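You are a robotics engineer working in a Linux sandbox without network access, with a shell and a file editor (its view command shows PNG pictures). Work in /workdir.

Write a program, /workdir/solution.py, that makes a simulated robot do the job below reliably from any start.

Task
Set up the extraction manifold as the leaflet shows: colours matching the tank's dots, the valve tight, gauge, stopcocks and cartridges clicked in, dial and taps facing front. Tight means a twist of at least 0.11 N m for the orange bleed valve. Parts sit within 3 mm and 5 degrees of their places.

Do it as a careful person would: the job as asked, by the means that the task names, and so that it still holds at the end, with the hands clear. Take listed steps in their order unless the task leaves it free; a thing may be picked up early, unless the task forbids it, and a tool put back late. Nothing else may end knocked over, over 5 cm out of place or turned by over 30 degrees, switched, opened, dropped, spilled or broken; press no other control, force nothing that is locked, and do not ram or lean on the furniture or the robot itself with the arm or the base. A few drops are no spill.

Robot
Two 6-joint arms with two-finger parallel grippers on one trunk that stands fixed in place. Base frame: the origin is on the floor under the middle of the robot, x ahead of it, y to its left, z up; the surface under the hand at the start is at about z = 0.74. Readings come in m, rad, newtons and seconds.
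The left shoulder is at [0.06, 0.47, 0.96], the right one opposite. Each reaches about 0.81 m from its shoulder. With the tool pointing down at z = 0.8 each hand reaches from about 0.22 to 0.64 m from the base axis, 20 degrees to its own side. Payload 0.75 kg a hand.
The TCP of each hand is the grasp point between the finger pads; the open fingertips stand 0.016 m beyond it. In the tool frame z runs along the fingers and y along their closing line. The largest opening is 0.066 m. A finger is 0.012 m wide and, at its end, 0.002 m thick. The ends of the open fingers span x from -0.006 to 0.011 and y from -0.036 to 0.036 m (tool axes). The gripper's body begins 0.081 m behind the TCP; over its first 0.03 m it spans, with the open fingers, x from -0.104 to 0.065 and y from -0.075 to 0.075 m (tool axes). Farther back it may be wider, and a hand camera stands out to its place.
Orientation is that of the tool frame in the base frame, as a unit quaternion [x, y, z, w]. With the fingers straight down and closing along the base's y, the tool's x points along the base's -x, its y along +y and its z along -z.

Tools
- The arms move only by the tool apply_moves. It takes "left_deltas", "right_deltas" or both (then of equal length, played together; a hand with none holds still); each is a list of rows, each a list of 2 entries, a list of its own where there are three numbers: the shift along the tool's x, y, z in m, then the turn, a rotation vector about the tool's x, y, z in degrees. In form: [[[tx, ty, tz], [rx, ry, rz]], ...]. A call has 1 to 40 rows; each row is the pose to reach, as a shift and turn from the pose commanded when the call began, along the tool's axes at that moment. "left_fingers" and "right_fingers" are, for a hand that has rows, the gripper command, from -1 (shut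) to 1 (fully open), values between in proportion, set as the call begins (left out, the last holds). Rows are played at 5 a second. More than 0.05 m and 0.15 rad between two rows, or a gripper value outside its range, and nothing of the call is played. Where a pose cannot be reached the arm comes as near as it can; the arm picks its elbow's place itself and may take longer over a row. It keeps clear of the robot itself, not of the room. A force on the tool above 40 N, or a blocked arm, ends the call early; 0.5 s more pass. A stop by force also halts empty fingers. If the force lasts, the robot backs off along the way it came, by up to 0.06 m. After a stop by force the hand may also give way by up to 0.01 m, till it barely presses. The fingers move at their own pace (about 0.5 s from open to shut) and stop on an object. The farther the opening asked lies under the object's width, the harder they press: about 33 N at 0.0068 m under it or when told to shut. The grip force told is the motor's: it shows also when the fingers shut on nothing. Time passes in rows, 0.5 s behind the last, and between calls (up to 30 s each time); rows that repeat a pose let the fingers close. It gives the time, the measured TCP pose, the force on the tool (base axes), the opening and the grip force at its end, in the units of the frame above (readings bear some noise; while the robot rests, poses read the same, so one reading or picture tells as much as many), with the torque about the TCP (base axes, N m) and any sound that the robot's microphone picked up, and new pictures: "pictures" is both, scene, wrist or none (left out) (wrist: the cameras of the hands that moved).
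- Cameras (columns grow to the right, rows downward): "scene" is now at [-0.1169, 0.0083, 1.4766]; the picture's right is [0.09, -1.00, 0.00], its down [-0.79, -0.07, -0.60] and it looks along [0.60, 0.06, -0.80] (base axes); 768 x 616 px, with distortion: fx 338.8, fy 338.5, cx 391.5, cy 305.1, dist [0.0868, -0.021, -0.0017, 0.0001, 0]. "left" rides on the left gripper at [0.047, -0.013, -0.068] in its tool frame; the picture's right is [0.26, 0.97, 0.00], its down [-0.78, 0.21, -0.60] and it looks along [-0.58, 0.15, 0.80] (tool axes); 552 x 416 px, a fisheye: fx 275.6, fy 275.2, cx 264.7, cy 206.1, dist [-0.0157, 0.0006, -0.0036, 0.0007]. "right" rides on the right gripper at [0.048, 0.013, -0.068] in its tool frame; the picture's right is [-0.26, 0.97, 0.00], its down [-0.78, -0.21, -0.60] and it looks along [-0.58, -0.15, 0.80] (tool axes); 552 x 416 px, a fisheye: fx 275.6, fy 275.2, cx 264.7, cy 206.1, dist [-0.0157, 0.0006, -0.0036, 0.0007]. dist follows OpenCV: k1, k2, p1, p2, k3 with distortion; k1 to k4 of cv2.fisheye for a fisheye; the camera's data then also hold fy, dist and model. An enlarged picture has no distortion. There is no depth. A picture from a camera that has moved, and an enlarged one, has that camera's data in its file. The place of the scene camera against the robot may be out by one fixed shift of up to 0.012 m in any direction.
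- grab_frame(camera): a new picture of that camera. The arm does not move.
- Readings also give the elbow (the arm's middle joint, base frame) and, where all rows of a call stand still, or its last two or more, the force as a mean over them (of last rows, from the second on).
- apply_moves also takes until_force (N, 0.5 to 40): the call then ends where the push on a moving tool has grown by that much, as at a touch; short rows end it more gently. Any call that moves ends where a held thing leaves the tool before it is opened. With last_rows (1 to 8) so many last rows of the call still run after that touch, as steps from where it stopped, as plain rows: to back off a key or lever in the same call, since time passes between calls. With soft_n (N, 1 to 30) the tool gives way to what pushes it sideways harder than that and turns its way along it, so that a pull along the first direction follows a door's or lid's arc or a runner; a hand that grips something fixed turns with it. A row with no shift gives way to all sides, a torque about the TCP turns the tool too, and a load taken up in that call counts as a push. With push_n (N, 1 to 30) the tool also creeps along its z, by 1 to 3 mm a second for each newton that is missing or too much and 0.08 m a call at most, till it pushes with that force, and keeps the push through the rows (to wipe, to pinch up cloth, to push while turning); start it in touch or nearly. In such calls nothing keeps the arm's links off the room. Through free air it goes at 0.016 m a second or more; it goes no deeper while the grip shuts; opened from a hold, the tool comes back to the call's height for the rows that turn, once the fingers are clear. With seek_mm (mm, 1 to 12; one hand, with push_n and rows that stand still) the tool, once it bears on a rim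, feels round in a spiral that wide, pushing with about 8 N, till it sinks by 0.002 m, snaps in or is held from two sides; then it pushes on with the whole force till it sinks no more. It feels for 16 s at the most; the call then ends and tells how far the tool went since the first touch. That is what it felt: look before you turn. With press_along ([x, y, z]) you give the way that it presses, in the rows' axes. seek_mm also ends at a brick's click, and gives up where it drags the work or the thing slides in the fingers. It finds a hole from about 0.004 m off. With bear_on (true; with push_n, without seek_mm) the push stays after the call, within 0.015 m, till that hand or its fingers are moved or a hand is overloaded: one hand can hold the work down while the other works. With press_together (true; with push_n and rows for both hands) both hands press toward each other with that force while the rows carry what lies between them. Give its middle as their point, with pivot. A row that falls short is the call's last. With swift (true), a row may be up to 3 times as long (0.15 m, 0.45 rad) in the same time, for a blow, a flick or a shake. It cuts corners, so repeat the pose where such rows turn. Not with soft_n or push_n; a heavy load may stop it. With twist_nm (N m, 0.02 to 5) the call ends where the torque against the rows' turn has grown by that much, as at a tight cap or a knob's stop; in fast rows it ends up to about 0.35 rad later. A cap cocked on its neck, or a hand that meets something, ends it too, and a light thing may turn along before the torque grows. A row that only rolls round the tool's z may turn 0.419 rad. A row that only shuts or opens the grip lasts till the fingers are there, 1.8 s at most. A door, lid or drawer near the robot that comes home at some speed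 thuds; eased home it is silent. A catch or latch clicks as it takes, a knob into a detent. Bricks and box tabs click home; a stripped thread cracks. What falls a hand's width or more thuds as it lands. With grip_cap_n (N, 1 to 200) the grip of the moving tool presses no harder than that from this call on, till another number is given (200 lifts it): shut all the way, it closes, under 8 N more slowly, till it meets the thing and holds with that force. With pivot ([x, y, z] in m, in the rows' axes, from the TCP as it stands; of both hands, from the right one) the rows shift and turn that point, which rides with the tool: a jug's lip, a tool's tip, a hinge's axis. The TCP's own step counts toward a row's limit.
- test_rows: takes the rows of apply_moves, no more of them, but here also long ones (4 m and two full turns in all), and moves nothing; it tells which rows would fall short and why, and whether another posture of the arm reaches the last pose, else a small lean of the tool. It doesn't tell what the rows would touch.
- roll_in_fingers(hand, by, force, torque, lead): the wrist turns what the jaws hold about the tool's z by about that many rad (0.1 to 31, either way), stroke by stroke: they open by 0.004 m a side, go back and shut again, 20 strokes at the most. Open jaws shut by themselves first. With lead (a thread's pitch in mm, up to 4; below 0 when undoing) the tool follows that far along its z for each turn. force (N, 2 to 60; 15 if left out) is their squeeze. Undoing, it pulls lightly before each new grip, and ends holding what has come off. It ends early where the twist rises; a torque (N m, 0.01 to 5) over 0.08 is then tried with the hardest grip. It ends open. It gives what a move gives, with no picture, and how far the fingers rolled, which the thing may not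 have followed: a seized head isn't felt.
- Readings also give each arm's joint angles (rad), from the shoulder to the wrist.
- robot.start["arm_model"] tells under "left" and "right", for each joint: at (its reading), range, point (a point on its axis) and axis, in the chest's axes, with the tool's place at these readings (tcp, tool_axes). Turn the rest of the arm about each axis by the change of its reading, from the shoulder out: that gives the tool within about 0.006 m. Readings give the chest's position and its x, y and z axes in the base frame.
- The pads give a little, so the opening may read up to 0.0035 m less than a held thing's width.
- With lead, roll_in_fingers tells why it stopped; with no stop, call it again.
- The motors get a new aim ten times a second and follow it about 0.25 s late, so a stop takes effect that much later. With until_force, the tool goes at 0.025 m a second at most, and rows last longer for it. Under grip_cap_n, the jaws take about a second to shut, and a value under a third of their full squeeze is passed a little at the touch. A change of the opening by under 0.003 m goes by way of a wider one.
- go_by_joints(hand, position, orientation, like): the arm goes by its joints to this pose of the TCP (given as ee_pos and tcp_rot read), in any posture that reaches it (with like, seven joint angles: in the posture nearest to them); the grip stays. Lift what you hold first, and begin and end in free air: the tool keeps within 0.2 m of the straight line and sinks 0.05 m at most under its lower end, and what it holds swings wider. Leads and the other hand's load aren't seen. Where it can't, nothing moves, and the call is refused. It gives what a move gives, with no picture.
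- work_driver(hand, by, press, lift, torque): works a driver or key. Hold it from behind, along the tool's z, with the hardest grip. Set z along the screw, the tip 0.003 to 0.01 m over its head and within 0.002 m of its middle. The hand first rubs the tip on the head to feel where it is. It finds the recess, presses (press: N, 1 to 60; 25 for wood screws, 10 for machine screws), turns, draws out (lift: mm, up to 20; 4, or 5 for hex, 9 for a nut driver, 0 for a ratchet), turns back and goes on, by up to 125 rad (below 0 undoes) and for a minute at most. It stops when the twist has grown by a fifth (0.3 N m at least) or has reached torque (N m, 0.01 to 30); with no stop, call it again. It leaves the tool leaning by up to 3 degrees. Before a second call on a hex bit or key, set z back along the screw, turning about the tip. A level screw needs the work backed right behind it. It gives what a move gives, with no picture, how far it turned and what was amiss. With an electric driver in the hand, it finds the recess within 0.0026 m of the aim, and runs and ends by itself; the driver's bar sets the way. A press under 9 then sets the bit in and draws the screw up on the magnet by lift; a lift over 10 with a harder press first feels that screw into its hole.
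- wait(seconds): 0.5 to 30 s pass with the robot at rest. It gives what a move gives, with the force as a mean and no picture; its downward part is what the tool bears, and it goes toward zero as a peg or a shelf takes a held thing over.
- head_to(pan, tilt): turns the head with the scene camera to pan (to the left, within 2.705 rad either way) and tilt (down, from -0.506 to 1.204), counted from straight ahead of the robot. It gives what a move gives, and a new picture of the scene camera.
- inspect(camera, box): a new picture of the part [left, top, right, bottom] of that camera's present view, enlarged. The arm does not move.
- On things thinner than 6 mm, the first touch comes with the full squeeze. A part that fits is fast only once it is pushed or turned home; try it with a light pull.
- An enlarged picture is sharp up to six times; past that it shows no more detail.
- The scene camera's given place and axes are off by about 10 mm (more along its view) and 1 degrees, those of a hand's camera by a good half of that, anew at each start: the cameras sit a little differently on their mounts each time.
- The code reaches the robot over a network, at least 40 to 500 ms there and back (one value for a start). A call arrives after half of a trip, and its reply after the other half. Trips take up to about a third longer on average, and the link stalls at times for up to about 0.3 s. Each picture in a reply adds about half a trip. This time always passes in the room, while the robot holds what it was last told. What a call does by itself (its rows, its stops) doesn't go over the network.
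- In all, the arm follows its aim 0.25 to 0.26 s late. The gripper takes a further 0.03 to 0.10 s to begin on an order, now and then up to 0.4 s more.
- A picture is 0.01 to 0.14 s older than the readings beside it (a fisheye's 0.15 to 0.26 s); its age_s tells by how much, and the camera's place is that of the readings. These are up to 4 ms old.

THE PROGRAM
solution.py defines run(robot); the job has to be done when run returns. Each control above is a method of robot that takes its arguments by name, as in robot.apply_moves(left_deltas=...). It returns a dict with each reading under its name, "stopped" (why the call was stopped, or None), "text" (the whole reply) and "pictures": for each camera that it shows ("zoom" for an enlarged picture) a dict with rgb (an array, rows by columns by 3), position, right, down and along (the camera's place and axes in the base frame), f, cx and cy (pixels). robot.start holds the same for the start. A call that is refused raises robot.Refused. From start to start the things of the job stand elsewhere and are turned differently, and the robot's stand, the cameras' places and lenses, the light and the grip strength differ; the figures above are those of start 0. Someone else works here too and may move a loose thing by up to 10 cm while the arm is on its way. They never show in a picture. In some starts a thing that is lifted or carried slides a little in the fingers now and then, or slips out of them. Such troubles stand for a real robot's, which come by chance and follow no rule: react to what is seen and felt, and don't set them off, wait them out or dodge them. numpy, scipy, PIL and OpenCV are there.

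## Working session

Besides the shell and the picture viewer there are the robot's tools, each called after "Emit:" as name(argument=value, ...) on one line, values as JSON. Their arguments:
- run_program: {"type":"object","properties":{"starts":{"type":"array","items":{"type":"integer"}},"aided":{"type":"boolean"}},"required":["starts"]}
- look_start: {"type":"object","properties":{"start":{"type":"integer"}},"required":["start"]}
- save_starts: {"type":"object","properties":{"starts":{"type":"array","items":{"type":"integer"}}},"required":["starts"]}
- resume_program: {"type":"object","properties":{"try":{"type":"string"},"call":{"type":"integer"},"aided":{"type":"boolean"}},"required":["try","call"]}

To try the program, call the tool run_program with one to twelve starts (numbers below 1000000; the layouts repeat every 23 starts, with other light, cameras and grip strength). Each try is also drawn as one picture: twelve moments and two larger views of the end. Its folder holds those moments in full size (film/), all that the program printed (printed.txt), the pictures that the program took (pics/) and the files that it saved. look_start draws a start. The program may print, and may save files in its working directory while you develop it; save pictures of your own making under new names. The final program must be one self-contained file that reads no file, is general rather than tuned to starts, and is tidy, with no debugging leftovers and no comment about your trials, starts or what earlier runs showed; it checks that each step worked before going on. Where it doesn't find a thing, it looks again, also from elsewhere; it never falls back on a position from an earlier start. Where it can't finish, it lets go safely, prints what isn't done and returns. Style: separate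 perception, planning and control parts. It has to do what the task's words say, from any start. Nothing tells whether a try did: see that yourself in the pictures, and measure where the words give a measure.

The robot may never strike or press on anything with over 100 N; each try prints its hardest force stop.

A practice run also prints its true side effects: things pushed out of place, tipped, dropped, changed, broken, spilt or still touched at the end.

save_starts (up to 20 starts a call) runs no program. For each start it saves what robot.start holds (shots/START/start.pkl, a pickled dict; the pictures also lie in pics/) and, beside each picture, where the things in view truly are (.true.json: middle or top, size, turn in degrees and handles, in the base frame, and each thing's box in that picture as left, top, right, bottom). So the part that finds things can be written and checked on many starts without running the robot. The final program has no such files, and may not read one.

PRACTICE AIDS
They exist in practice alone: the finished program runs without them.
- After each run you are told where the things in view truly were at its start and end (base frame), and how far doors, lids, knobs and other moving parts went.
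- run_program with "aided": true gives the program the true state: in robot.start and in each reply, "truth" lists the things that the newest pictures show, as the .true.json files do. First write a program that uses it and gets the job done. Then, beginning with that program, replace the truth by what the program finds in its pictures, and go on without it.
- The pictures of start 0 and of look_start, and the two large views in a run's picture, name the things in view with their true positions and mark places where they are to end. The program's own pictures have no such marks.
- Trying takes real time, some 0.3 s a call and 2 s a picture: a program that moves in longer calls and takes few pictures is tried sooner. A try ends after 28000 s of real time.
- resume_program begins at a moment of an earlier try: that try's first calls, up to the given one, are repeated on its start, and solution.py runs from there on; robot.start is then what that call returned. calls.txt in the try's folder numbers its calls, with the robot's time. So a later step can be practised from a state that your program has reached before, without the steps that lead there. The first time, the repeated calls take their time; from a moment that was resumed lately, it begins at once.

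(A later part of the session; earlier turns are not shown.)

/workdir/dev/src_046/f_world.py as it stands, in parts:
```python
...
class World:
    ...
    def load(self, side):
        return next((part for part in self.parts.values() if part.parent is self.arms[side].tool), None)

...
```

```bash
cd /workdir; python3 - <<'E'
import pickle,glob
for n in (13,17,19,21,23,25,27,29,31,33,35,37,39,41,45,47):
    try: d=pickle.load(open('runs/046_start103/view%03d.pkl'%n,'rb'))
    except Exception as e: print(n,e); continue
    print(n,[(t['name'],t['centre'],t['yaw']) for t in d['truth'] if 'tank' in t['name']], d['things']['tank'][:2,3].round(4))
E
dev/lm 046_start72 14 170 | tail -60
```

```text
13 [] [ 0.5908 -0.0869]
17 [] [ 0.5919 -0.087 ]
19 [] [ 0.592 -0.087]
21 [] [ 0.5925 -0.0874]
23 [] [ 0.5924 -0.0872]
25 [] [ 0.5913 -0.0869]
27 [] [ 0.5882 -0.0855]
29 [] [ 0.5863 -0.085 ]
31 [] [ 0.5843 -0.0842]
33 [] [ 0.5819 -0.0833]
35 [] [ 0.5795 -0.0824]
37 [] [ 0.5779 -0.082 ]
39 [] [ 0.5778 -0.082 ]
41 [] [ 0.5774 -0.0823]
45 [] [ 0.5781 -0.0828]
47 [] [ 0.5783 -0.0824]
 TRUTH 1169 red stopcock moved [0.321, 0.027, 0.764] -> [0.321, 0.027, 0.751] tilt 51 51
 lower 10.3 calls 6 off [3.1 -3.3]
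 TRUTH 1173 red stopcock moved [0.321, 0.026, 0.749] -> [0.321, 0.027, 0.746] tilt 60 88
 v230 FAIL 1/1 s cartridge 0/65 s0.6 [0. 0. 0. 0. 0. 0.] err [144.7 3.3 177.4] tilt 88/0
 v231 ok 1/1 s tank 100/91 valve 93/28 s1.0 [0.1 -0. -0. 0. 0. 0. ] 
 v232 ok 1/1 s tray 89/216 s1.0 [0.2 -0. -0.2 -0. -0. 0. ] 
 v233 ok 1/1 s mat 98/168 s0.9 [0.2 -0. -0.1 0. -0. 0. ] 
 v234 ok 1/1 s lid 97/193 tank 99/105 stopcock 9/32 s0.4 [-0.1 0. 0.1 0. 0. 0. ] err [9.6 2.4 2.8] tilt 0/0 yaw 0/0.6
SEATED 1182 t 1614 lid misfit 1.1 0.3 0.1 0.1 [0.484, -0.091, 0.868] -90.0 0
 v235 pin red cartridge True 0.74 0.74 [0.359 -0.007 0.75 ] err [10.5 1.7 1. ] tilt 88/87
PLAN 1184 red cartridge left final h 26 lean 90 pick 3@-59 put 90@-102 0.6s
 v236 pin red cartridge True 0.71 0.71 [0.357 -0.008 0.752] err [9.4 1.4 2.6] tilt 88/88
 TRUTH 1193 red stopcock moved [0.322, 0.028, 0.747] -> [0.322, 0.028, 0.786] tilt 87 87
 v237 ok 1/3 l cartridge 65/105 f98 s2.0 [-0.2 1.1 -0.4 -0.6 -0.6 0.1] err [9.6 1.3 2.2] tilt 87/87
 TRUTH 1196 red stopcock moved [0.323, 0.028, 0.787] -> [0.478, -0.007, 0.903] tilt 87 0
 TRUTH 1197 red stopcock moved [0.478, -0.007, 0.903] -> [0.479, -0.004, 0.909] tilt 0 2
 TRUTH 1199 red stopcock moved [0.479, -0.003, 0.91] -> [0.478, -0.008, 0.9] tilt 2 0
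 v238 ok 1/5 l+s cartridge 78/95,90/62 stopcock 17/24,29/31 f94 s2.0 [-0.1 0.1 0.1 0.2 0.5 -0. ] err [10. 2. 2.3] tilt 0/1
 TRUTH 1203 red stopcock moved [0.478, -0.008, 0.898] -> [0.479, -0.004, 0.902] tilt 0 2
 TRUTH 1205 red stopcock moved [0.479, -0.004, 0.903] -> [0.479, -0.008, 0.891] tilt 2 1
 v240 ok 1/5 l+s cartridge 81/95,80/65 stopcock 43/35,38/26 f92 s1.6 [0.1 0.1 0.1 0.1 0. 0. ] err [9.2 2.1 2.9] tilt 1/1
 hover 1208 [-0.3 0.2 11.4 -0.1 -0.1 0.1] inhand [-0.4 -0.1 0.3 -0.5 -0.3 -0. ] w 14.1 calls 13
 TRUTH 1209 red stopcock moved [0.479, -0.008, 0.891] -> [0.479, -0.008, 0.884] tilt 1 1
 1219  ['went: [0.0017, -0.001, -0.001]']
 1220  ['went: [0.0016, -0.0005, -0.0013]']
 click calls 12 off [4.4 -1.4 -3.6]
MISHAP 1220 red cartridge it did not click
 TRUTH 1223 red stopcock moved [0.482, -0.008, 0.879] -> [0.482, -0.008, 0.884] tilt 3 3
 TRUTH 1224 red stopcock moved [0.482, -0.008, 0.884] -> [0.481, -0.008, 0.913] tilt 3 3
 TRUTH 1225 red stopcock moved [0.481, -0.008, 0.913] -> [0.228, 0.412, 1.014] tilt 3 84
PLAN 1225 red cartridge left final h 26 lean 90 pick 9@-0 put 90@1 held 0.1s
 v242 ok 1/1 s tank 100/91 valve 93/28 s3.1 [0.2 -0. -0. -0. 0. -0. ] 
 v243 ok 1/1 s tray 90/216 s0.9 [0.2 -0. -0.2 -0. -0. -0. ] 
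 v244 ok 1/1 s mat 96/168 s0.7 [0.2 -0. -0.1 0. -0. 0. ] 
 v245 ok 1/1 s lid 97/192 tank 99/105 stopcock 10/31 s0.5 [0.1 0. 0. 0. 0. -0.1] err [9.3 1.9 2.9] tilt 0/0 yaw 0/0.4
SEATED 1230 t 1704 lid misfit 0.5 0.3 0.1 -0.2 [0.485, -0.09, 0.868] -90.0 0
 TRUTH 1231 red stopcock moved [0.227, 0.413, 1.013] -> [0.254, -0.005, 0.78] tilt 84 84
 TRUTH 1232 red stopcock moved [0.254, -0.005, 0.78] -> [0.254, -0.006, 0.773] tilt 84 84
 TRUTH 1234 red stopcock moved [0.254, -0.006, 0.773] -> [0.254, -0.007, 0.759] tilt 84 84
 TRUTH 1236 red stopcock moved [0.253, -0.006, 0.759] -> [0.254, -0.007, 0.746] tilt 84 84
 lower 2.0 calls 8 off [-0.3 -1.2]
PLAN 1243 red stopcock left final h 25 lean 30 pick 29@-60 put 30@-45 0.1s
 v246 FAIL 1/2 l stopcock 1/95 f38 s0.7 [0. 0. 0. 0. 0. 0.] err [235.7 2.6 136.1] tilt 88/1
MISHAP 1247 red stopcock it is not seen where it was
 v249 ok 1/1 s mat 96/167 s0.5 [0.1 -0. -0.1 0. -0. -0. ] 
 v250 ok 1/1 s lid 98/206 tank 99/105 stopcock 100/16 s0.4 [-0. 0. 0. 0. 0. 0.] err [9.4 1.9 2.8] tilt 0/0 yaw 0/0.4
SEATED 1256 t 1740 lid misfit 0.6 0.2 0.1 -0.2 [0.485, -0.09, 0.868] -90.0 0
 v251 pin red cartridge True 0.72 0.72 [0.292 -0.042 0.749] err [11.1 1.6 0.3] tilt 88/88
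 v252 pin red stopcock True 0.78 0.79 0.52 0.65 0.78 [0.267 -0.007 0.745] err [12.7 1.3 -0.9] tilt 88/83
Traceback (most recent last):
 try: j.run()
 self.work()
 self.complete([part, *earlier])
 self.install(part)
 old=getattr(cls,name); setattr(cls,name,lambda *a,**k:f(old,*a,**k)); return f
 dump(s,part.name.replace(' ','_')+'.pkl'); D.part=part; old(s,part); D.part=None
 self.step(part)
 old=getattr(cls,name); setattr(cls,name,lambda *a,**k:f(old,*a,**k)); return f
 if D.mishaps>=D.most or time.time()-D.t0>D.limit: raise SystemError('dev abort')
SystemError: dev abort
```

```bash
cd /workdir; dev/lg 046_start72 | grep -v "SURVEY\| pin .* False\|fingers left\|fingers right" | sed 's/ real [0-9]*//; s/ gap 7.0//' | awk '/PLAN.*red cartridge/{f=1} f' | head -64 | cut -c1-170; echo; for r in 70 73 75 76 78 102 103; do echo "-- $r"; dev/lg 046_start$r | awk '/PLAN.*cartridge/{f=1} f' | grep -o "heard: [a-z, ]*\|SEATED.*cartridge\|SEATED.*stopcock\|PRESS_HOME.*" | sed 's/call [0-9]* t [0-9]* real [0-9]*//; s/heard: //; s/PRESS_HOME call [0-9]*/PH/; s/misfit.*//' | tr '\n' '|'; echo; done
```

```text
PLAN call 794 red cartridge right final h 42 lean 30 pick 30@-255 put 31@46 0.1s
 v149 ok 1/1 r cartridge 91/161 tray 0/0 f98 s1.7 [0.5 -0.8 -0.3 -0.3 -0.2 -0. ] err [12.9 1.3 -1.3] tilt 0/0
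 v150 ok 1/1 r cartridge 68/124 f98 s0.6 [-0.4 1.3 -0.2 1. 0.4 0. ] err [12.9 0.8 -1.7] tilt 0/1
 light F [8.7, 9.0, 2.5] w 0.0147 g 7.3 tq [-0.19, 0.34, 0.01]
 v151 ok 2/5 r+s cartridge 58/154,80/5 stopcock 78/37,88/34 f74 s2.3 [0.7 -0.9 -0.8 -4.6 -1.5 -0. ] err [11.3 3.2 -0.2] tilt 1/4 alt 0.56 0.60 0.61 0.59 0.60
 v153 ok 1/5 r+s cartridge 54/167,0/4 stopcock 88/34,97/29 f78 s1.1 [0.1 -0.2 -0.1 -0.3 0. -0. ] err [10.7 3.4 0.2] tilt 4/0 alt 0.54 0.58 0.53 0.56 0.58
 hover call 828 [0.1 -0. 9.8 -0.2 -0.1 0.1] inhand [-0.1 1. -1.5 -3.6 -1. -0.1] w 14.7 calls 23
 call 830 wait ['heard: pop']
 call 838 wait ['heard: snap, snap']
 click calls 10 off [1. 0.2 -2. ]
 v155 ok 1/1 r+s cartridge 81/185,92/13 stopcock 100/22,100/16 f89 s2.8 [0. -1.3 1.8 -0.5 -0.4 -0. ] err [9.3 1.8 1.2] tilt 0/1
SEATED call 843 t 1135 red cartridge misfit 0.1 -0.3 0.1 0.0 [0.485, -0.007, 0.923] -146.0 0
PLAN call 843 red stopcock left final h 17 lean 60 pick 61@2 put 61@1 1.9s
 v157 ok 1/1 l stopcock 92/89 cartridge 72/43 f50 s4.4 [-0.3 -0.1 0.4 -0.3 0.6 -0.5] err [9.3 2.1 1.6] tilt 0/0 yaw 1/1.1
PRESS_HOME call 847 red stopcock fast False misfit [0.4 0.5 0.2 0.5]
 TRUTH call 857 red extraction cartridge moved [0.485, -0.009, 0.923] -> [0.483, -0.005, 0.923] tilt 0 1
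 call 857  ['went: [-0.0019, 0.0031, -0.0007]']
 call 858  ['went: [-0.0006, -0.0026, -0.0005]']
 click calls 6 off [-2.3 0.4 -1.3]
MISHAP call 858 red stopcock it did not click | click < click < press_home < step
 v158 ok 1/1 l+s stopcock 97/116,0/0 cartridge 74/46,0/0 f86 s2.6 [0.1 -0.4 0.7 0.8 1.2 0.9] err [9.7 2.7 1.2] tilt 0/1 yaw 1/1.6
 v160 ok 1/1 s tank 100/90 valve 96/28 s2.7 [0.1 0.3 0.1 0.1 -0. 0.1] 
 v161 ok 1/1 s tray 81/216 s1.9 [0.3 -0.1 -0.2 -0. 0. -0.1] 
 v162 ok 1/1 s mat 96/182 s8.1 [0.3 0. -0.8 0.4 0.7 0.1] 
 v163 ok 1/1 s lid 98/200 tank 99/105 stopcock 86/35 s0.9 [-0.7 0.2 0.7 0.1 -0. 0.2] err [8.7 2.2 2.3] tilt 0/0 yaw 1/0.9
SEATED call 874 t 1206 lid misfit 1.3 0.5 0.2 0.4 [0.484, -0.09, 0.868] -89.0 0
 v164 ok 1/1 s stopcock 100/17 s0.2 [0. -0. -0. -0. 0. -0.2] err [9.2 1.9 2. ] tilt 0/1 yaw 1/1.5
 v165 ok 1/1 s cartridge 94/51 s0.1 [-0. 0.1 0. 0. 0. 0. ] err [12.8 1.4 -1.1] tilt 0/0
 v166 ok 1/1 s cartridge 100/51 s0.1 [-0. 0. 0. 0. 0. 0.] err [12.6 1.5 -1. ] tilt 0/0
 v167 ok 1/1 s cartridge 94/50 s0.2 [-0. 0.1 0. 0. 0. 0. ] err [12.6 1.7 -0.9] tilt 0/0
PLAN call 876 red stopcock right final h 17 lean 75 pick 76@1 put 76@1 2.7s
 v168 ok 1/1 r stopcock 98/112 cartridge 73/26 f0 s1.9 [-0.3 0. -0. 0.1 0.4 -0.1] err [9. 1.8 2. ] tilt 0/1 yaw 1/1.3
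PRESS_HOME call 879 red stopcock fast False misfit [0.4 -0.7 0.1 0.4]
 call 885 go_by_joints ['heard: pop']
 call 886 wait ['heard: snap']
 click calls 2 off [-0. 0. -0.1]
 v169 ok 1/1 r+s stopcock 99/112,0/0 cartridge 80/40,0/0 f63 s2.0 [0.4 0.4 -0.2 0.3 0.8 -0.4] err [9.6 1.3 1.8] tilt 0/1 yaw 1/0.9
 home err [9.6 1.3 1.8] tilt 0/1 yaw 1/0.9
SEATED call 891 t 1228 red stopcock misfit 0.9 -0.9 1.0 -0.1 [0.479, -0.007, 0.879] -89.0 0
PLAN call 891 yellow cartridge right final h 42 lean 20 pick 20@-15 put 21@46 0.1s
 v171 ok 1/1 r cartridge 92/159 tray 83/52 f100 s2.5 [-0. 0.1 0.4 -0.1 0.1 0. ] err [12.8 1.6 -0.7] tilt 0/0
 v172 ok 1/1 r cartridge 87/124 f100 s1.3 [1.2 -0. -0.2 -0.6 -0.6 -0. ] err [12.8 1.3 -1.3] tilt 0/1
 light F [2.2, 1.4, -1.0] w 0.0151 g 7.2 tq [0.06, -0.15, -0.02]
 v173 ok 1/1 r+s cartridge 82/164,100/12 stopcock 83/35,85/34 f90 s1.9 [-0.3 0.2 -0. 0.2 0.2 0. ] err [8.8 1.2 2.7] tilt 1/0
 v175 ok 1/1 r+s cartridge 84/174,100/14 stopcock 94/32,87/30 f95 s1.2 [0.2 -0. 0. -0. -0.2 -0. ] err [8.5 2.1 2.8] tilt 1/1
 hover call 925 [-0.2 -0.2 10.7 0. -0.1 0. ] inhand [-0.2 -0.1 -0.3 -0.4 -0.6 -0.1] w 15.1 calls 23
 call 930 go_by_joints ['heard: snap, pop']
 click calls 6 off [0.9 0.3 -0.3]
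 v177 ok 1/1 r+s cartridge 90/165,100/24 stopcock 95/22,94/16 f83 s1.9 [-0.8 0.5 -0.3 0.3 0.5 0. ] err [8.6 1.8 2.2] tilt 0/1
SEATED call 936 t 1276 yellow cartridge misfit 0.2 -0.5 0.1 0.0 [0.484, -0.048, 0.923] -30.0 0
PLAN call 936 yellow stopcock right final h 17 lean 60 pick 60@-15 put 60@-14 3.1s
 v179 ok 1/1 r stopcock 97/74 cartridge 76/42 f50 s1.8 [0.2 0.1 -0.1 0.2 0.1 0.6] err [9.1 1.9 3. ] tilt 0/1 yaw 1/0.9
PRESS_HOME call 939 yellow stopcock fast False misfit [0.5 -0.3 0.2 0.1]
 call 944  ['heard: snap']
 click calls 0 off [0. 0. 0.]
 v180 ok 1/1 r+s stopcock 100/104,0/0 cartridge 47/45,0/0 f91 s2.7 [-0.4 -0.2 0.1 0.3 0.8 -0.9] err [9. 1.7 2.2] tilt 0/1 yaw 0/0.0
 home err [9. 1.7 2.2] tilt 0/1 yaw 0/0.0
SEATED call 949 t 1295 yellow stopcock misfit 0.3 -0.3 0.9 -0.7 [0.48, -0.048, 0.879] -90.0 0
PLAN call 949 green cartridge right final h 42 lean 20 pick 20@-15 put 21@46 0.1s
 v182 ok 1/1 r cartridge 93/154 tray 78/46 f100 s2.4 [0.3 0.1 0.3 -0. 0.1 0. ] err [12.6 1.4 -0.7] tilt 0/0
 v183 ok 1/1 r cartridge 76/124 f100 s0.5 [0.2 -0.4 -0.2 -0.2 0. 0. ] err [12.4 1.2 -0.7] tilt 1/0
 light F [-4.1, -3.3, -5.1] w 0.0148 g 7.2 tq [0.22, -0.21, -0.02]
 v184 ok 2/2 r+s cartridge 71/163,60/10 stopcock 86/37,90/30 f100 s1.5 [3.3 -0.9 0.5 -1.3 -5. 0. ] err [9.1 1.4 1.8] tilt 5/5 alt 0.72 0.75
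 v186 ok 1/1 r+s cartridge 69/176,73/15 stopcock 94/32,92/26 f98 s1.4 [0.4 -0.2 0. -0.1 -0.3 0. ] err [9.7 1.6 2.1] tilt 1/1

-- 70
snap, pop|SEATED  red cartridge|PH red stopcock fast False |snap|SEATED  red stopcock|snap|pop|SEATED  yellow cartridge|PH yellow stopcock fast False |snap|SEATED  yellow stopcock|snap|SEATED  green cartridge|snap, pop|SEATED  blue cartridge|PH blue stopcock fast False |snap|PH blue stopcock fast True |PH blue stopcock fast True |PH blue stopcock fast True |PH blue stopcock fast True |pop|snap|SEATED  blue stopcock|
-- 73
snap|SEATED  red cartridge|snap, pop|SEATED  yellow cartridge|PH yellow stopcock fast False |snap|SEATED  yellow stopcock|snap|pop|SEATED  green cartridge|PH green stopcock fast False |snap|SEATED  green stopcock|pop|snap|SEATED  blue cartridge|PH blue stopcock fast False |snap|SEATED  blue stopcock|
-- 75
snap, pop|SEATED  red cartridge|PH red stopcock fast False |snap|SEATED  red stopcock|snap|SEATED  yellow cartridge|snap|SEATED  green cartridge|snap, pop|SEATED  blue cartridge|PH blue stopcock fast False |snap|SEATED  blue stopcock|
-- 76
snap|SEATED  red cartridge|pop|snap|SEATED  yellow cartridge|PH yellow stopcock fast False |snap|pop|snap|SEATED  yellow stopcock|snap, pop|SEATED  green cartridge|PH green stopcock fast False |snap|SEATED  green stopcock|pop|snap|SEATED  blue cartridge|PH blue stopcock fast False |snap|SEATED  blue stopcock|
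-- 78
snap|pop|SEATED  red cartridge|PH red stopcock fast False |snap|pop|PH red stopcock fast False |snap|SEATED  red stopcock|snap, pop|SEATED  yellow cartridge|PH yellow stopcock fast False |snap|pop|PH yellow stopcock fast False |snap|SEATED  yellow stopcock|snap, pop|SEATED  green cartridge|PH green stopcock fast False |snap|SEATED  green stopcock|snap|SEATED  blue cartridge|
-- 102
snap, pop|SEATED  red cartridge|PH red stopcock fast False |snap|SEATED  red stopcock|snap, pop|SEATED  yellow cartridge|PH yellow stopcock fast False |snap|PH yellow stopcock fast True |pop|snap|SEATED  yellow stopcock|snap|SEATED  green cartridge|snap, pop|SEATED  blue cartridge|PH blue stopcock fast False |snap|SEATED  blue stopcock|
-- 103
snap, pop|SEATED  red cartridge|PH red stopcock fast False |snap|SEATED  red stopcock|snap|pop|SEATED  yellow cartridge|PH yellow stopcock fast False |snap|SEATED  yellow stopcock|snap, pop|SEATED  green cartridge|PH green stopcock fast False |snap|SEATED  green stopcock|snap, pop|SEATED  blue cartridge|PH blue stopcock fast False |snap|pop|snap|SEATED  blue stopcock|
```

```bash
cd /workdir; dev/lg 046_start70 | sed 's/ real [0-9]*//; s/ gap 7.0//' | awk '/SEATED.*blue cartridge/{f=1} f' | cut -c1-170; for r in 70 72 73 75 76 78 102 103; do dev/lg 046_start$r | grep "^PRESS_HOME\|^ home" | awk '/PRESS/{printf "%s %s %s %s -> ", $4,$5,$7,$NF} /home err/{print $NF}' | tr '\n' ';'; echo; done
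```

```text
SEATED call 995 t 1311 blue cartridge misfit 0.2 -0.2 0.3 0.0 [0.534, -0.169, 0.923] -44.0 0
PLAN call 995 blue stopcock right final h 17 lean 60 pick 60@-13 put 60@-13 3.3s
 v173 ok 1/1 r stopcock 75/61 cartridge 67/39 f50 s1.8 [0.1 0.1 0.1 0.2 0.2 0.2] err [0.7 -0.7 0.9] tilt 0/0 yaw 2/1.9
PRESS_HOME call 998 blue stopcock fast False misfit [0.4 0.1 0. 0. ]
 call 1003  ['heard: snap']
 click calls 0 off [0. 0. 0.]
 v174 ok 1/1 r+s stopcock 94/104,0/0 cartridge 78/45,0/0 f98 s2.7 [0.2 -0.2 -0.3 0.2 0.5 -6.8] err [1.1 -0.5 -0.3] tilt 0/0 yaw -5/-4.9
 home err [1.1 -0.5 -0.3] tilt 0/0 yaw -5/-4.9
PLAN call 1008 blue stopcock right final h 17 lean 60 pick 60@-5 put 60@2 3.3s
 v176 ok 1/1 r stopcock 86/85 cartridge 61/41 f0 s1.1 [-0.1 0.1 0.1 -0.1 -0.2 0.1] err [0.9 -0.4 -0.3] tilt 0/0 yaw -5/-4.8
PRESS_HOME call 1011 blue stopcock fast True misfit [0.3 -0.2 0.2 -6.9]
 click calls 0 off [0. 0. 0.]
 v177 ok 1/1 r+s stopcock 97/115,0/0 cartridge 88/43,100/2 f100 s1.8 [0.5 -0.1 0.1 0.1 -0.1 -6.6] err [1.5 0.4 -0.3] tilt 0/0 yaw -5/-4.4
 home err [1.5 0.4 -0.3] tilt 0/0 yaw -5/-4.4
PLAN call 1024 blue stopcock right final h 17 lean 60 pick 60@-4 put 60@2 4.2s
 v179 ok 1/1 r stopcock 88/78 cartridge 55/44 f0 s1.2 [-0.3 -0.1 0.1 -0. -0. -0.2] err [1.1 0.3 -0.3] tilt 0/0 yaw -5/-4.6
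PRESS_HOME call 1027 blue stopcock fast True misfit [0.4 -0.2 0.2 -6.7]
 click calls 0 off [0. 0. 0.]
 v180 ok 1/1 r+s stopcock 96/115,0/0 cartridge 90/42,100/3 f99 s1.8 [1.1 0.2 -0.1 0.1 0.3 -6.4] err [1.5 0.5 -0.3] tilt 0/0 yaw -5/-4.4
 home err [1.5 0.5 -0.3] tilt 0/0 yaw -5/-4.4
PLAN call 1040 blue stopcock right final h 17 lean 60 pick 60@-4 put 60@2 4.0s
 v182 ok 1/1 r stopcock 85/82 cartridge 64/44 f50 s1.5 [-0.5 -0.1 0.1 -0. -0.2 -0.1] err [1. 0.4 -0.2] tilt 0/0 yaw -5/-4.5
PRESS_HOME call 1043 blue stopcock fast True misfit [0.2 -0.3 0.3 -6.5]
 click calls 0 off [0. 0. 0.]
 v183 ok 1/1 r+s stopcock 97/115,0/0 cartridge 83/42,100/2 f100 s1.7 [0.6 0.1 0. 0.1 -0. -6.1] err [1.4 0.5 -0.2] tilt 0/0 yaw -5/-4.2
 home err [1.4 0.5 -0.2] tilt 0/0 yaw -5/-4.2
PLAN call 1056 blue stopcock right final h 17 lean 60 pick 60@-19 put 60@-13 gap 4.0 3.7s
 v185 ok 1/1 r stopcock 80/59 cartridge 79/43 f50 s1.4 [-0.5 -0.1 0.1 0. -0.2 -0.6] err [0.9 0.4 -0.1] tilt 0/0 yaw -5/-4.7
PRESS_HOME call 1059 blue stopcock fast True misfit [0.3 -0.2 0.2 -6.7]
 call 1065  ['heard: pop']
 call 1066 go_by_joints ['heard: snap']
 click calls 0 off [0. 0. 0.]
 v186 ok 1/1 r+s stopcock 94/89,0/0 cartridge 82/44,0/0 f100 s1.5 [0.3 -0. -0.6 -0. 0.5 -1.4] err [1.4 -0.2 -0.3] tilt 0/1 yaw 1/0.6
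 home err [1.4 -0.2 -0.3] tilt 0/1 yaw 1/0.6
SEATED call 1072 t 1410 blue stopcock misfit 0.6 -0.4 0.8 -1.8 [0.53, -0.17, 0.879] -89.0 0
 v188 ok 1/1 s lid 98/188 tank 99/101 stopcock 100/16 s1.6 [-0.9 -0.1 0.9 -0.3 0.1 -0.6] err [-0.4 0.1 1. ] tilt 0/0 yaw 2/1.8
SEATED call 1075 t 1416 lid misfit 0.5 0.5 0.2 0.1 [0.531, -0.088, 0.868] -88.0 0
FINAL red stopco z879 y-88 t0 | red cartri z923 y-148 t0 | yellow sto z879 y-88 t0 | yellow car z923 y32 t0 | green stop z879 y-88 t0 | green cart z923 y-58 t0 | blue sto
END call 1075 t 1416 cpu 197 undone []
red stopcock False 0.3] -> 2/2.2;yellow stopcock False 0.7] -> 2/2.0;blue stopcock False ] -> -5/-4.9;blue stopcock True -6.9] -> -5/-4.4;blue stopcock True -6.7] -> -5/-4.4;blue stopcock True -6.5] -> -5/-4.2;blue stopcock True -6.7] -> 1/0.6;
red stopcock False 0.5] -> red stopcock False 0.4] -> 1/0.9;yellow stopcock False 0.1] -> 0/0.0;green stopcock False 0.1] -> 0/-0.1;red cartridge False ] -> 
yellow stopcock False 1.1] -> 2/2.2;green stopcock False 0.6] -> 0/0.7;blue stopcock False -0.1] -> 1/1.3;
red stopcock False -0.4] -> 0/0.6;blue stopcock False 0.1] -> 0/-0.2;
green stopcock True 3.3] -> 2/1.5;yellow stopcock False 4.5] -> 2/1.7;green stopcock False 0.2] -> 1/0.6;blue stopcock False 0.6] -> 2/0.6;
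red stopcock False ] -> 5/5.6;red stopcock False 5.2] -> 0/1.2;yellow stopcock False -0.6] -> 1/1.3;yellow stopcock False ] -> 1/1.2;green stopcock False -0.2] -> 0/0.2;
red stopcock False -1.4] -> -1/-0.5;yellow stopcock False 2.8] -> 4/4.5;yellow stopcock True 3.7] -> 0/1.1;blue stopcock False 0.1] -> 0/0.1;
red stopcock False -1.1] -> 4/4.7;yellow stopcock False 0.2] -> 5/6.4;green stopcock False 1.2] -> 7/6.8;blue stopcock False 3.4] -> 7/7.4;
```

```bash
cd /workdir; for d in runs/0[34]*; do [ -f $d/log.txt ] && sed 's/\[ */[/g; s/  */ /g' $d/log.txt | awk -v d=$(basename $d) '/^PLAN/{pl=$0; sub(/.*final/,"",pl); sub(/pick.*/,"",pl)} /^PRESS_HOME/{on=1; s=d" "$4" "$5" "$7" "$NF" "pl" :"} on&&/heard/{t=$0; sub(/.*heard: /,"",t); sub(/\047.*/,"",t); s=s" "t} on&&/^ home err|^MISHAP/{print s" -> "$NF; on=0}' ; done | awk '{v=$(NF>4?5:4)} {print}' | grep "True\|gauge\| -\?[0-9][0-9]\.[0-9]*\]" | cut -c1-130; grep -n "stopcock" dev/src/c_things.py
```

```text
043_start51 gauge fast misfit ]  h 44 lean 20  : snap -> step
043_start55 yellow stopcock True 11.4]  h 28 lean 30  : pop snap pop -> step
044_start53 gauge fast misfit 40.4]  h 44 lean 10  : pop -> 2/-0.8
044_start53 green stopcock True 11.5]  h 25 lean 30  : pop snap -> 1/1.4
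044_start53 red stopcock True -21.2]  h 25 lean 20  : -> -1/-1.4
044_start56 gauge fast misfit ]  h 44 lean 10  : pop snap pop -> 0/0.8
044_start56 gauge fast misfit 0.7]  h 44 lean 20  : snap -> 0/0.6
044_start80 gauge fast misfit 40.6]  h 39 lean 30  : pop snap -> 32/31.1
044_start80 gauge fast misfit 26.9]  h 39 lean 30  : -> 19/18.3
044_start80 gauge fast misfit 15.4]  h 44 lean 20  : pop snap -> 5/5.5
046_start102 yellow stopcock True 3.7]  h 17 lean 60  : pop snap -> 0/1.1
046_start70 blue stopcock True -6.9]  h 17 lean 60  : -> -5/-4.4
046_start70 blue stopcock True -6.7]  h 17 lean 60  : -> -5/-4.4
046_start70 blue stopcock True -6.5]  h 17 lean 60  : -> -5/-4.2
046_start70 blue stopcock True -6.7]  h 17 lean 60  : pop snap -> 1/0.6
046_start76 green stopcock True 3.3]  h 25 lean 30  : pop snap -> 2/1.5
91:def stopcock_shape(colour):
183:        self.clicks = name in ('gauge', 'stopcock', 'cartridge')
184:        self.mistakes = np.array({'gauge': [180], 'stopcock': range(30, 331, 15)}.get(name, [])) * DEG
185:        self.wobble = {'gauge': 3, 'stopcock': 7, 'cartridge': 14}.get(name, 0)
225:        Kind('stopcock', stopcock_shape, None,
```

```bash
cd /workdir; cat dev/src/c_things.py
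```

```text
# The things of the job. Each stands on the origin of its frame, with its front toward -x.

TABLE_TOP = 0.74
BOARD = 10 * MM
SEATS = {RED: 82, YELLOW: 41, GREEN: -41, BLUE: -82}
PORT_Y, PORT_TOP = 158, 52.2
TANK_FLOOR, RIM = 14, 112
RACK_FLOOR, RACK_TOP = 3, 40
LID_SKIRT, LID_PLATE, LID_PORT = 6.5, 16.5, 23.7
STOPCOCK_TOP = 30.8
TUBE_ROW, CARTRIDGE_ROW, FITTING_ROW, STOPCOCK_ROW = 89.5, 29.8, -29.8, -89.5
COLUMNS = (81, 27, -27, -81)


def tank_shape():
    s = Shape()
    s.box((-55.6, 55.6), (-181.7, 181.7), (0, 7.1), WHITE, TOP_EDGES)
    s.box((-44, 44), (-109, 109), (7, TANK_FLOOR), UNKNOWN, NO_EDGES)
    for k in (-1, 1):
        s.box((-18.7, 18.7), (k * 115, k * 178.6), (7, 39.6), WHITE, TOP_EDGES)
        s.post(0, k * PORT_Y, (39.6, PORT_TOP), 8.3, BRASS, 4.6)
        s.box((k * 44.1, k * 49.8), (-114.8, 114.8), (RIM - 0.1, RIM), MINT, TOP_EDGES)
        s.box((-49.8, 49.8), (k * 109.2, k * 114.8), (RIM - 0.1, RIM), MINT, TOP_EDGES)
        s.box((k * 44, k * 50), (-115, 115), (7, RIM), GLASS)
        s.box((-50, 50), (k * 109, k * 115), (7, RIM), GLASS)
    s.rod((18, -PORT_Y, 22), (42, -PORT_Y, 22), 4, BRASS, traced=NO_EDGES)
    for colour, y in SEATS.items():
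        s.rod((-50.3, y, 96), (-50.5, y, 96), 8.99, colour, traced=TOP_EDGES)
    return s.done()


def tray_shape():
    s = Shape()
    s.box((-122.9, 115.8), (-114.7, 114.7), (-6.7, 0), GREY)
    for y in COLUMNS:
        s.post(TUBE_ROW, y, (0, 27.6), 13, GREY, 8.7, TOP_EDGES)
        s.post(CARTRIDGE_ROW, y, (0, 27.5), 13, GREY, 8.6, NO_EDGES)
        s.post(STOPCOCK_ROW, y, (0, 7), 7, GREY, 3.4, NO_EDGES)
    for y in (-54, 54):
        s.post(FITTING_ROW, y, (0, 11), 8.5, GREY, 4.6, NO_EDGES)
    return s.done()


def mat_shape():
    s = Shape()
    s.box((-120, 120), (-125, 125), (-6.7, 0), GREY)
    return s.done()


def slab_shape(x, y, z, paint):
    s = Shape()
    s.box(x, y, z, paint, NO_EDGES)
    return s.done()


def rack_shape(_):
    s = Shape()
    s.box((-41, 41), (-105.9, 105.9), (0, RACK_FLOOR), WHITE, TOP_EDGES)
    s.box((-22, 22), (-106, 106), (RACK_TOP - 3, RACK_TOP), WHITE, TOP_EDGES)
    for k in (-1, 1):
        s.box((-20, 20), (k * 100, k * 103), (RACK_FLOOR, RACK_TOP - 3), UNKNOWN, NO_EDGES)
    for y in SEATS.values():
        s.post(0, y, (RACK_TOP, RACK_TOP + 0.05), 8.8, HOLE, traced=TOP_EDGES)
        s.post(0, y, (RACK_FLOOR, 11), 11.5, UNKNOWN, traced=NO_EDGES)
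    s.post(0, 0, (RACK_FLOOR, RACK_TOP - 3), 4, UNKNOWN, traced=NO_EDGES)
    s.post(0, 0, (RACK_TOP, 87.5), 7.8, BLACK)
    return s.done()


def lid_shape(_):
    s = Shape()
    s.box((-43, 43), (-108, 108), (0, LID_SKIRT), UNKNOWN, NO_EDGES)
    s.box((-52, 52), (-117.5, 117.5), (LID_SKIRT, LID_PLATE), WHITE, TOP_EDGES)
    for colour, y in SEATS.items():
        s.post(0, y, (LID_PLATE, LID_PLATE + 0.2), 13.45, colour, traced=TOP_EDGES)
        s.post(0, y, (LID_PLATE, LID_PORT), 6.1, WHITE, 3.1)
    s.post(0, 0, (LID_PLATE, 25.8), 7.8, BLACK)
    s.post(0, 0, (25.8, 43.9), 10.8, BLACK)
    return s.done()


def tube_shape(colour):
    s = Shape()
    s.post(0, 0, (0, 75), 7.95, GLASS)
    s.post(0, 0, (52.5, 71.3), 8.02, colour, 8)
    return s.done()


def stopcock_shape(colour):
    s = Shape()
    s.post(0, 0, (0, 6.8), 2.5, colour)
    s.post(0, 0, (6.8, STOPCOCK_TOP), 5.9, colour, 3.3)
    s.rod((-8.2, 0, 14.8), (6.7, 0, 14.8), 3.8, WHITE)
    s.box((-14.9, -8.2), (-1.3, 1.3), (9.0, 20.6), WHITE)
    return s.done()


def cartridge_shape(colour):
    s = Shape()
    s.post(0, 0, (0, 9), 2.5, WHITE)
    s.post(0, 0, (9, 46.5), 7.7, WHITE)
    s.post(0, 0, (46.5, 70.8), 7.7, UNKNOWN, traced=NO_EDGES)
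    s.post(0, 0, (46.5, 66.2), 7.8, colour)
    s.post(0, 0, (70.8, 72), 10.45, colour, 6.5)
    return s.done()


def gauge_shape(_):
    s = Shape()
    s.post(0, 0, (0, 11), 4, BRASS)
    s.post(0, 0, (11, 19), 6.5, BRASS)
    for back, front, *rest in ((8.9, -8.8, 20.85, GLOSSY), (-8.8, -10.4, 20.85, GLOSSY, 19, NO_EDGES),
                               (9, -8.85, 20.8, BLACK, 0, NO_EDGES), (-10.4, -10.5, 20.85, BLACK, 19, TOP_EDGES),
                               (-8.8, -8.9, 19, WHITE, 0, TOP_EDGES)):
        s.rod((back, 0, 39.5), (front, 0, 39.5), *rest)
    return s.done()


def valve_shape(_):
    s = Shape()
    s.post(0, 0, (0, 4.7), 4, GLASS)
    s.post(0, 0, (4.7, 11), 3.9, BRASS)
    s.post(0, 0, (11, 11.1), 7.4, BRASS)
    s.post(0, 0, (11.1, 17.7), 7.4, UNKNOWN, traced=NO_EDGES)
    s.post(0, 0, (17.7, 28), 12.85, ORANGE)
    s.post(0, 0, (28, 30.4), 11.5, ORANGE, traced=NO_EDGES)
    s.post(0, 0, (30.4, 30.45), 11.5, LIT_ORANGE, traced=TOP_EDGES)
    return s.done()


# The hand, in the tool's frame. A finger's frame lies at its side of the opening.

FINGERTIP = np.array([3.5, 0, 16]) * MM
WIDEST = 66 * MM
PAD_GIVE = 1.2 * MM


def finger_shape(side):
    sections = [(16, (-1.5, 8.5), (-0.1, 1.4)), (-25, (-17, 16.4), (4.2, 19.8)), (-40, (-23.5, 21), (5.7, 25.5)),
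                (-48, (-28, 30), (6.5, 28)), (-72, (-28, 30), (7, 28))]
    s = Shape()
    for k, (front, back) in enumerate(zip(sections, sections[1:])):
        s.block([(xs[i], side * ys[j], z) for i in (0, 1) for j in (0, 1) for z, xs, ys in (back, front)],
                ROBOT, NO_EDGES if k else ALL_EDGES)
    return s.done()


def palm_shape(side):
    s = Shape()
    s.box((-24, 26), (-77, 77), (-99, -72), ROBOT, NO_EDGES)
    s.box((-40, 18), (-45, 45), (-135, -85), ROBOT, NO_EDGES)
    s.box((-114, -40), (-23, 23), (-136, -95), ROBOT, NO_EDGES)
    s.box((26, 66), (side * 1, -side * 27), (-92, -68), GLASS)
    s.rod((0, 0, -135), (0, 0, -225), 40, ROBOT, traced=NO_EDGES)
    return s.done()


def limb_shape(length):
    s = Shape()
    s.post(0, 0, (-30, length), 45, ROBOT, traced=NO_EDGES)
    return s.done()


class Kind:
    """A kind of loose part: how it can be held, how it can lie, and how it goes to its seat.

    A hold is a height, the width there, the headings that it allows (None: any) and a cost. A rest is a tilt and a
    spin, in degrees. The part enters its seat by its depth, and is clear of all around the seat at its rise. Where the
    hand has no room to take it all the way down, it may slide down by itself by one of its drops.
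    """

    HEADINGS = np.arange(0, 360, 15)
    DEPTH, SHALLOW = 5 * MM, 3 * MM

    def __init__(self, name, shape, paint, holds, rests, yaws, depth, rise, drops=(0,)):
        self.name, self.shape, self.paint, self.yaws = name, shape, paint, np.array(yaws) * DEG
        self.round = len(yaws) == len(self.HEADINGS)
        self.rests = [rot_y(tilt * DEG) @ rot_z(spin * DEG) for tilt, spin in rests]
        self.depth, self.rise, self.drops = depth * MM, rise * MM, np.array(drops) * MM
        self.bulky = len(rests) == 1
        self.clicks = name in ('gauge', 'stopcock', 'cartridge')
        self.mistakes = np.array({'gauge': [180], 'stopcock': range(30, 331, 15)}.get(name, [])) * DEG
        self.wobble = {'gauge': 3, 'stopcock': 7, 'cartridge': 14}.get(name, 0)
        self.elbow = {'lid': (1.25, 0.95), 'rack': (1.1, 0.7)}.get(name, (0.95, 0.45))
        self.lean_to_see = (32 if name == 'valve' else 14) * DEG
        leans = np.r_[-20:21:10, 25:56:5] if self.bulky else np.r_[-130:-59:15, -50:51:10, 60:136:15]
        skin, finger = shape(RED).skin(1.5 * MM if not self.bulky else 6 * MM), finger_shape(1)
        found = []
        for height, width, headings, cost in holds:
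            for lean in leans * DEG:
                fits = None
                for heading in np.array(self.HEADINGS if headings is None else headings) * DEG:
                    R = leaning(heading, lean)
                    grasp = pose(EZ * height * MM - R @ (FINGERTIP - EZ * (self.DEPTH if abs(lean) < 1 else self.SHALLOW)), R)
                    if fits is None or not self.round:
                        fits = self.fits(apply(inv(grasp), skin), width * MM, finger)
                    if fits:
                        found.append((grasp, width * MM, cost))
        self.grasps, self.widths, self.costs = (np.array(column) for column in zip(*found))

    @staticmethod
    def fits(points, width, finger):
        """Whether the fingers can shut to the width on a part's points, and pass by those that jut out."""
        points[:, 1] = np.abs(points[:, 1]) - width / 2
        jutting = points[points[:, 1] > 3.2 * MM]
        passed = np.vstack([jutting - EY * way * MM for way in range(0, 8, 2)])
        return all(not len(some) or finger.distance(some).min() > room
                   for some, room in ((points[points[:, 1] > 0], -0.3 * MM), (passed, 1.2 * MM)))


def make_kinds():
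    any_yaw, astride, upright = Kind.HEADINGS, (0, 15, 165, 180, 195, 345), (0, 0)
    kinds = [
        Kind('valve', valve_shape, ORANGE, [(24, 25.6, None, 0), (21, 25.6, None, 2)],
             [upright, (63, 0), (90, 0), (180, 0)], any_yaw, 11, 25),
        Kind('gauge', gauge_shape, GLOSSY, [(39, 42, (0, 180), 0), (44, 20.7, (90, 270), 0.3)],
             [upright, (90, 0), (90, 180), (63, 90), (63, 270)], [0], 11, 25),
        Kind('rack', rack_shape, WHITE, [(76, 15.4, None, 0), (81, 15.4, None, 0.3)], [upright], [0, 180],
             RIM - TANK_FLOOR, 110, (0, 4)),
        Kind('tube', tube_shape, None, [(68, 16, None, 0), (55, 16, None, 0.3), (38, 16, None, 0.6)],
             [upright, (90, 0)], any_yaw, RACK_TOP - RACK_FLOOR, 105, (0, 7, 14, 21, 27)),
        Kind('lid', lid_shape, WHITE, [(36, 21.6, None, 0)], [upright], [0], LID_SKIRT, 25),
        Kind('stopcock', stopcock_shape, None,
             [(25, 12, None, 0), (27.5, 12, None, 0.4), (29, 12, None, 1), (20, 12, astride, 0.3), (16, 12, astride, 0.3)],
             [upright, (90, 108), (90, 252), (90, 54), (90, 306), (90, 0)], [0], 6.4, 22),
        Kind('cartridge', cartridge_shape, None,
             [(42, 15.4, None, 0), (58, 15.7, None, 0.2), (26, 15.4, None, 0.1), (18, 15.4, None, 0.5), (12, 15.4, None, 1)],
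             [upright, (88, 0), (180, 0)], any_yaw, 7, 22)]
    return {kind.name: kind for kind in kinds}
```

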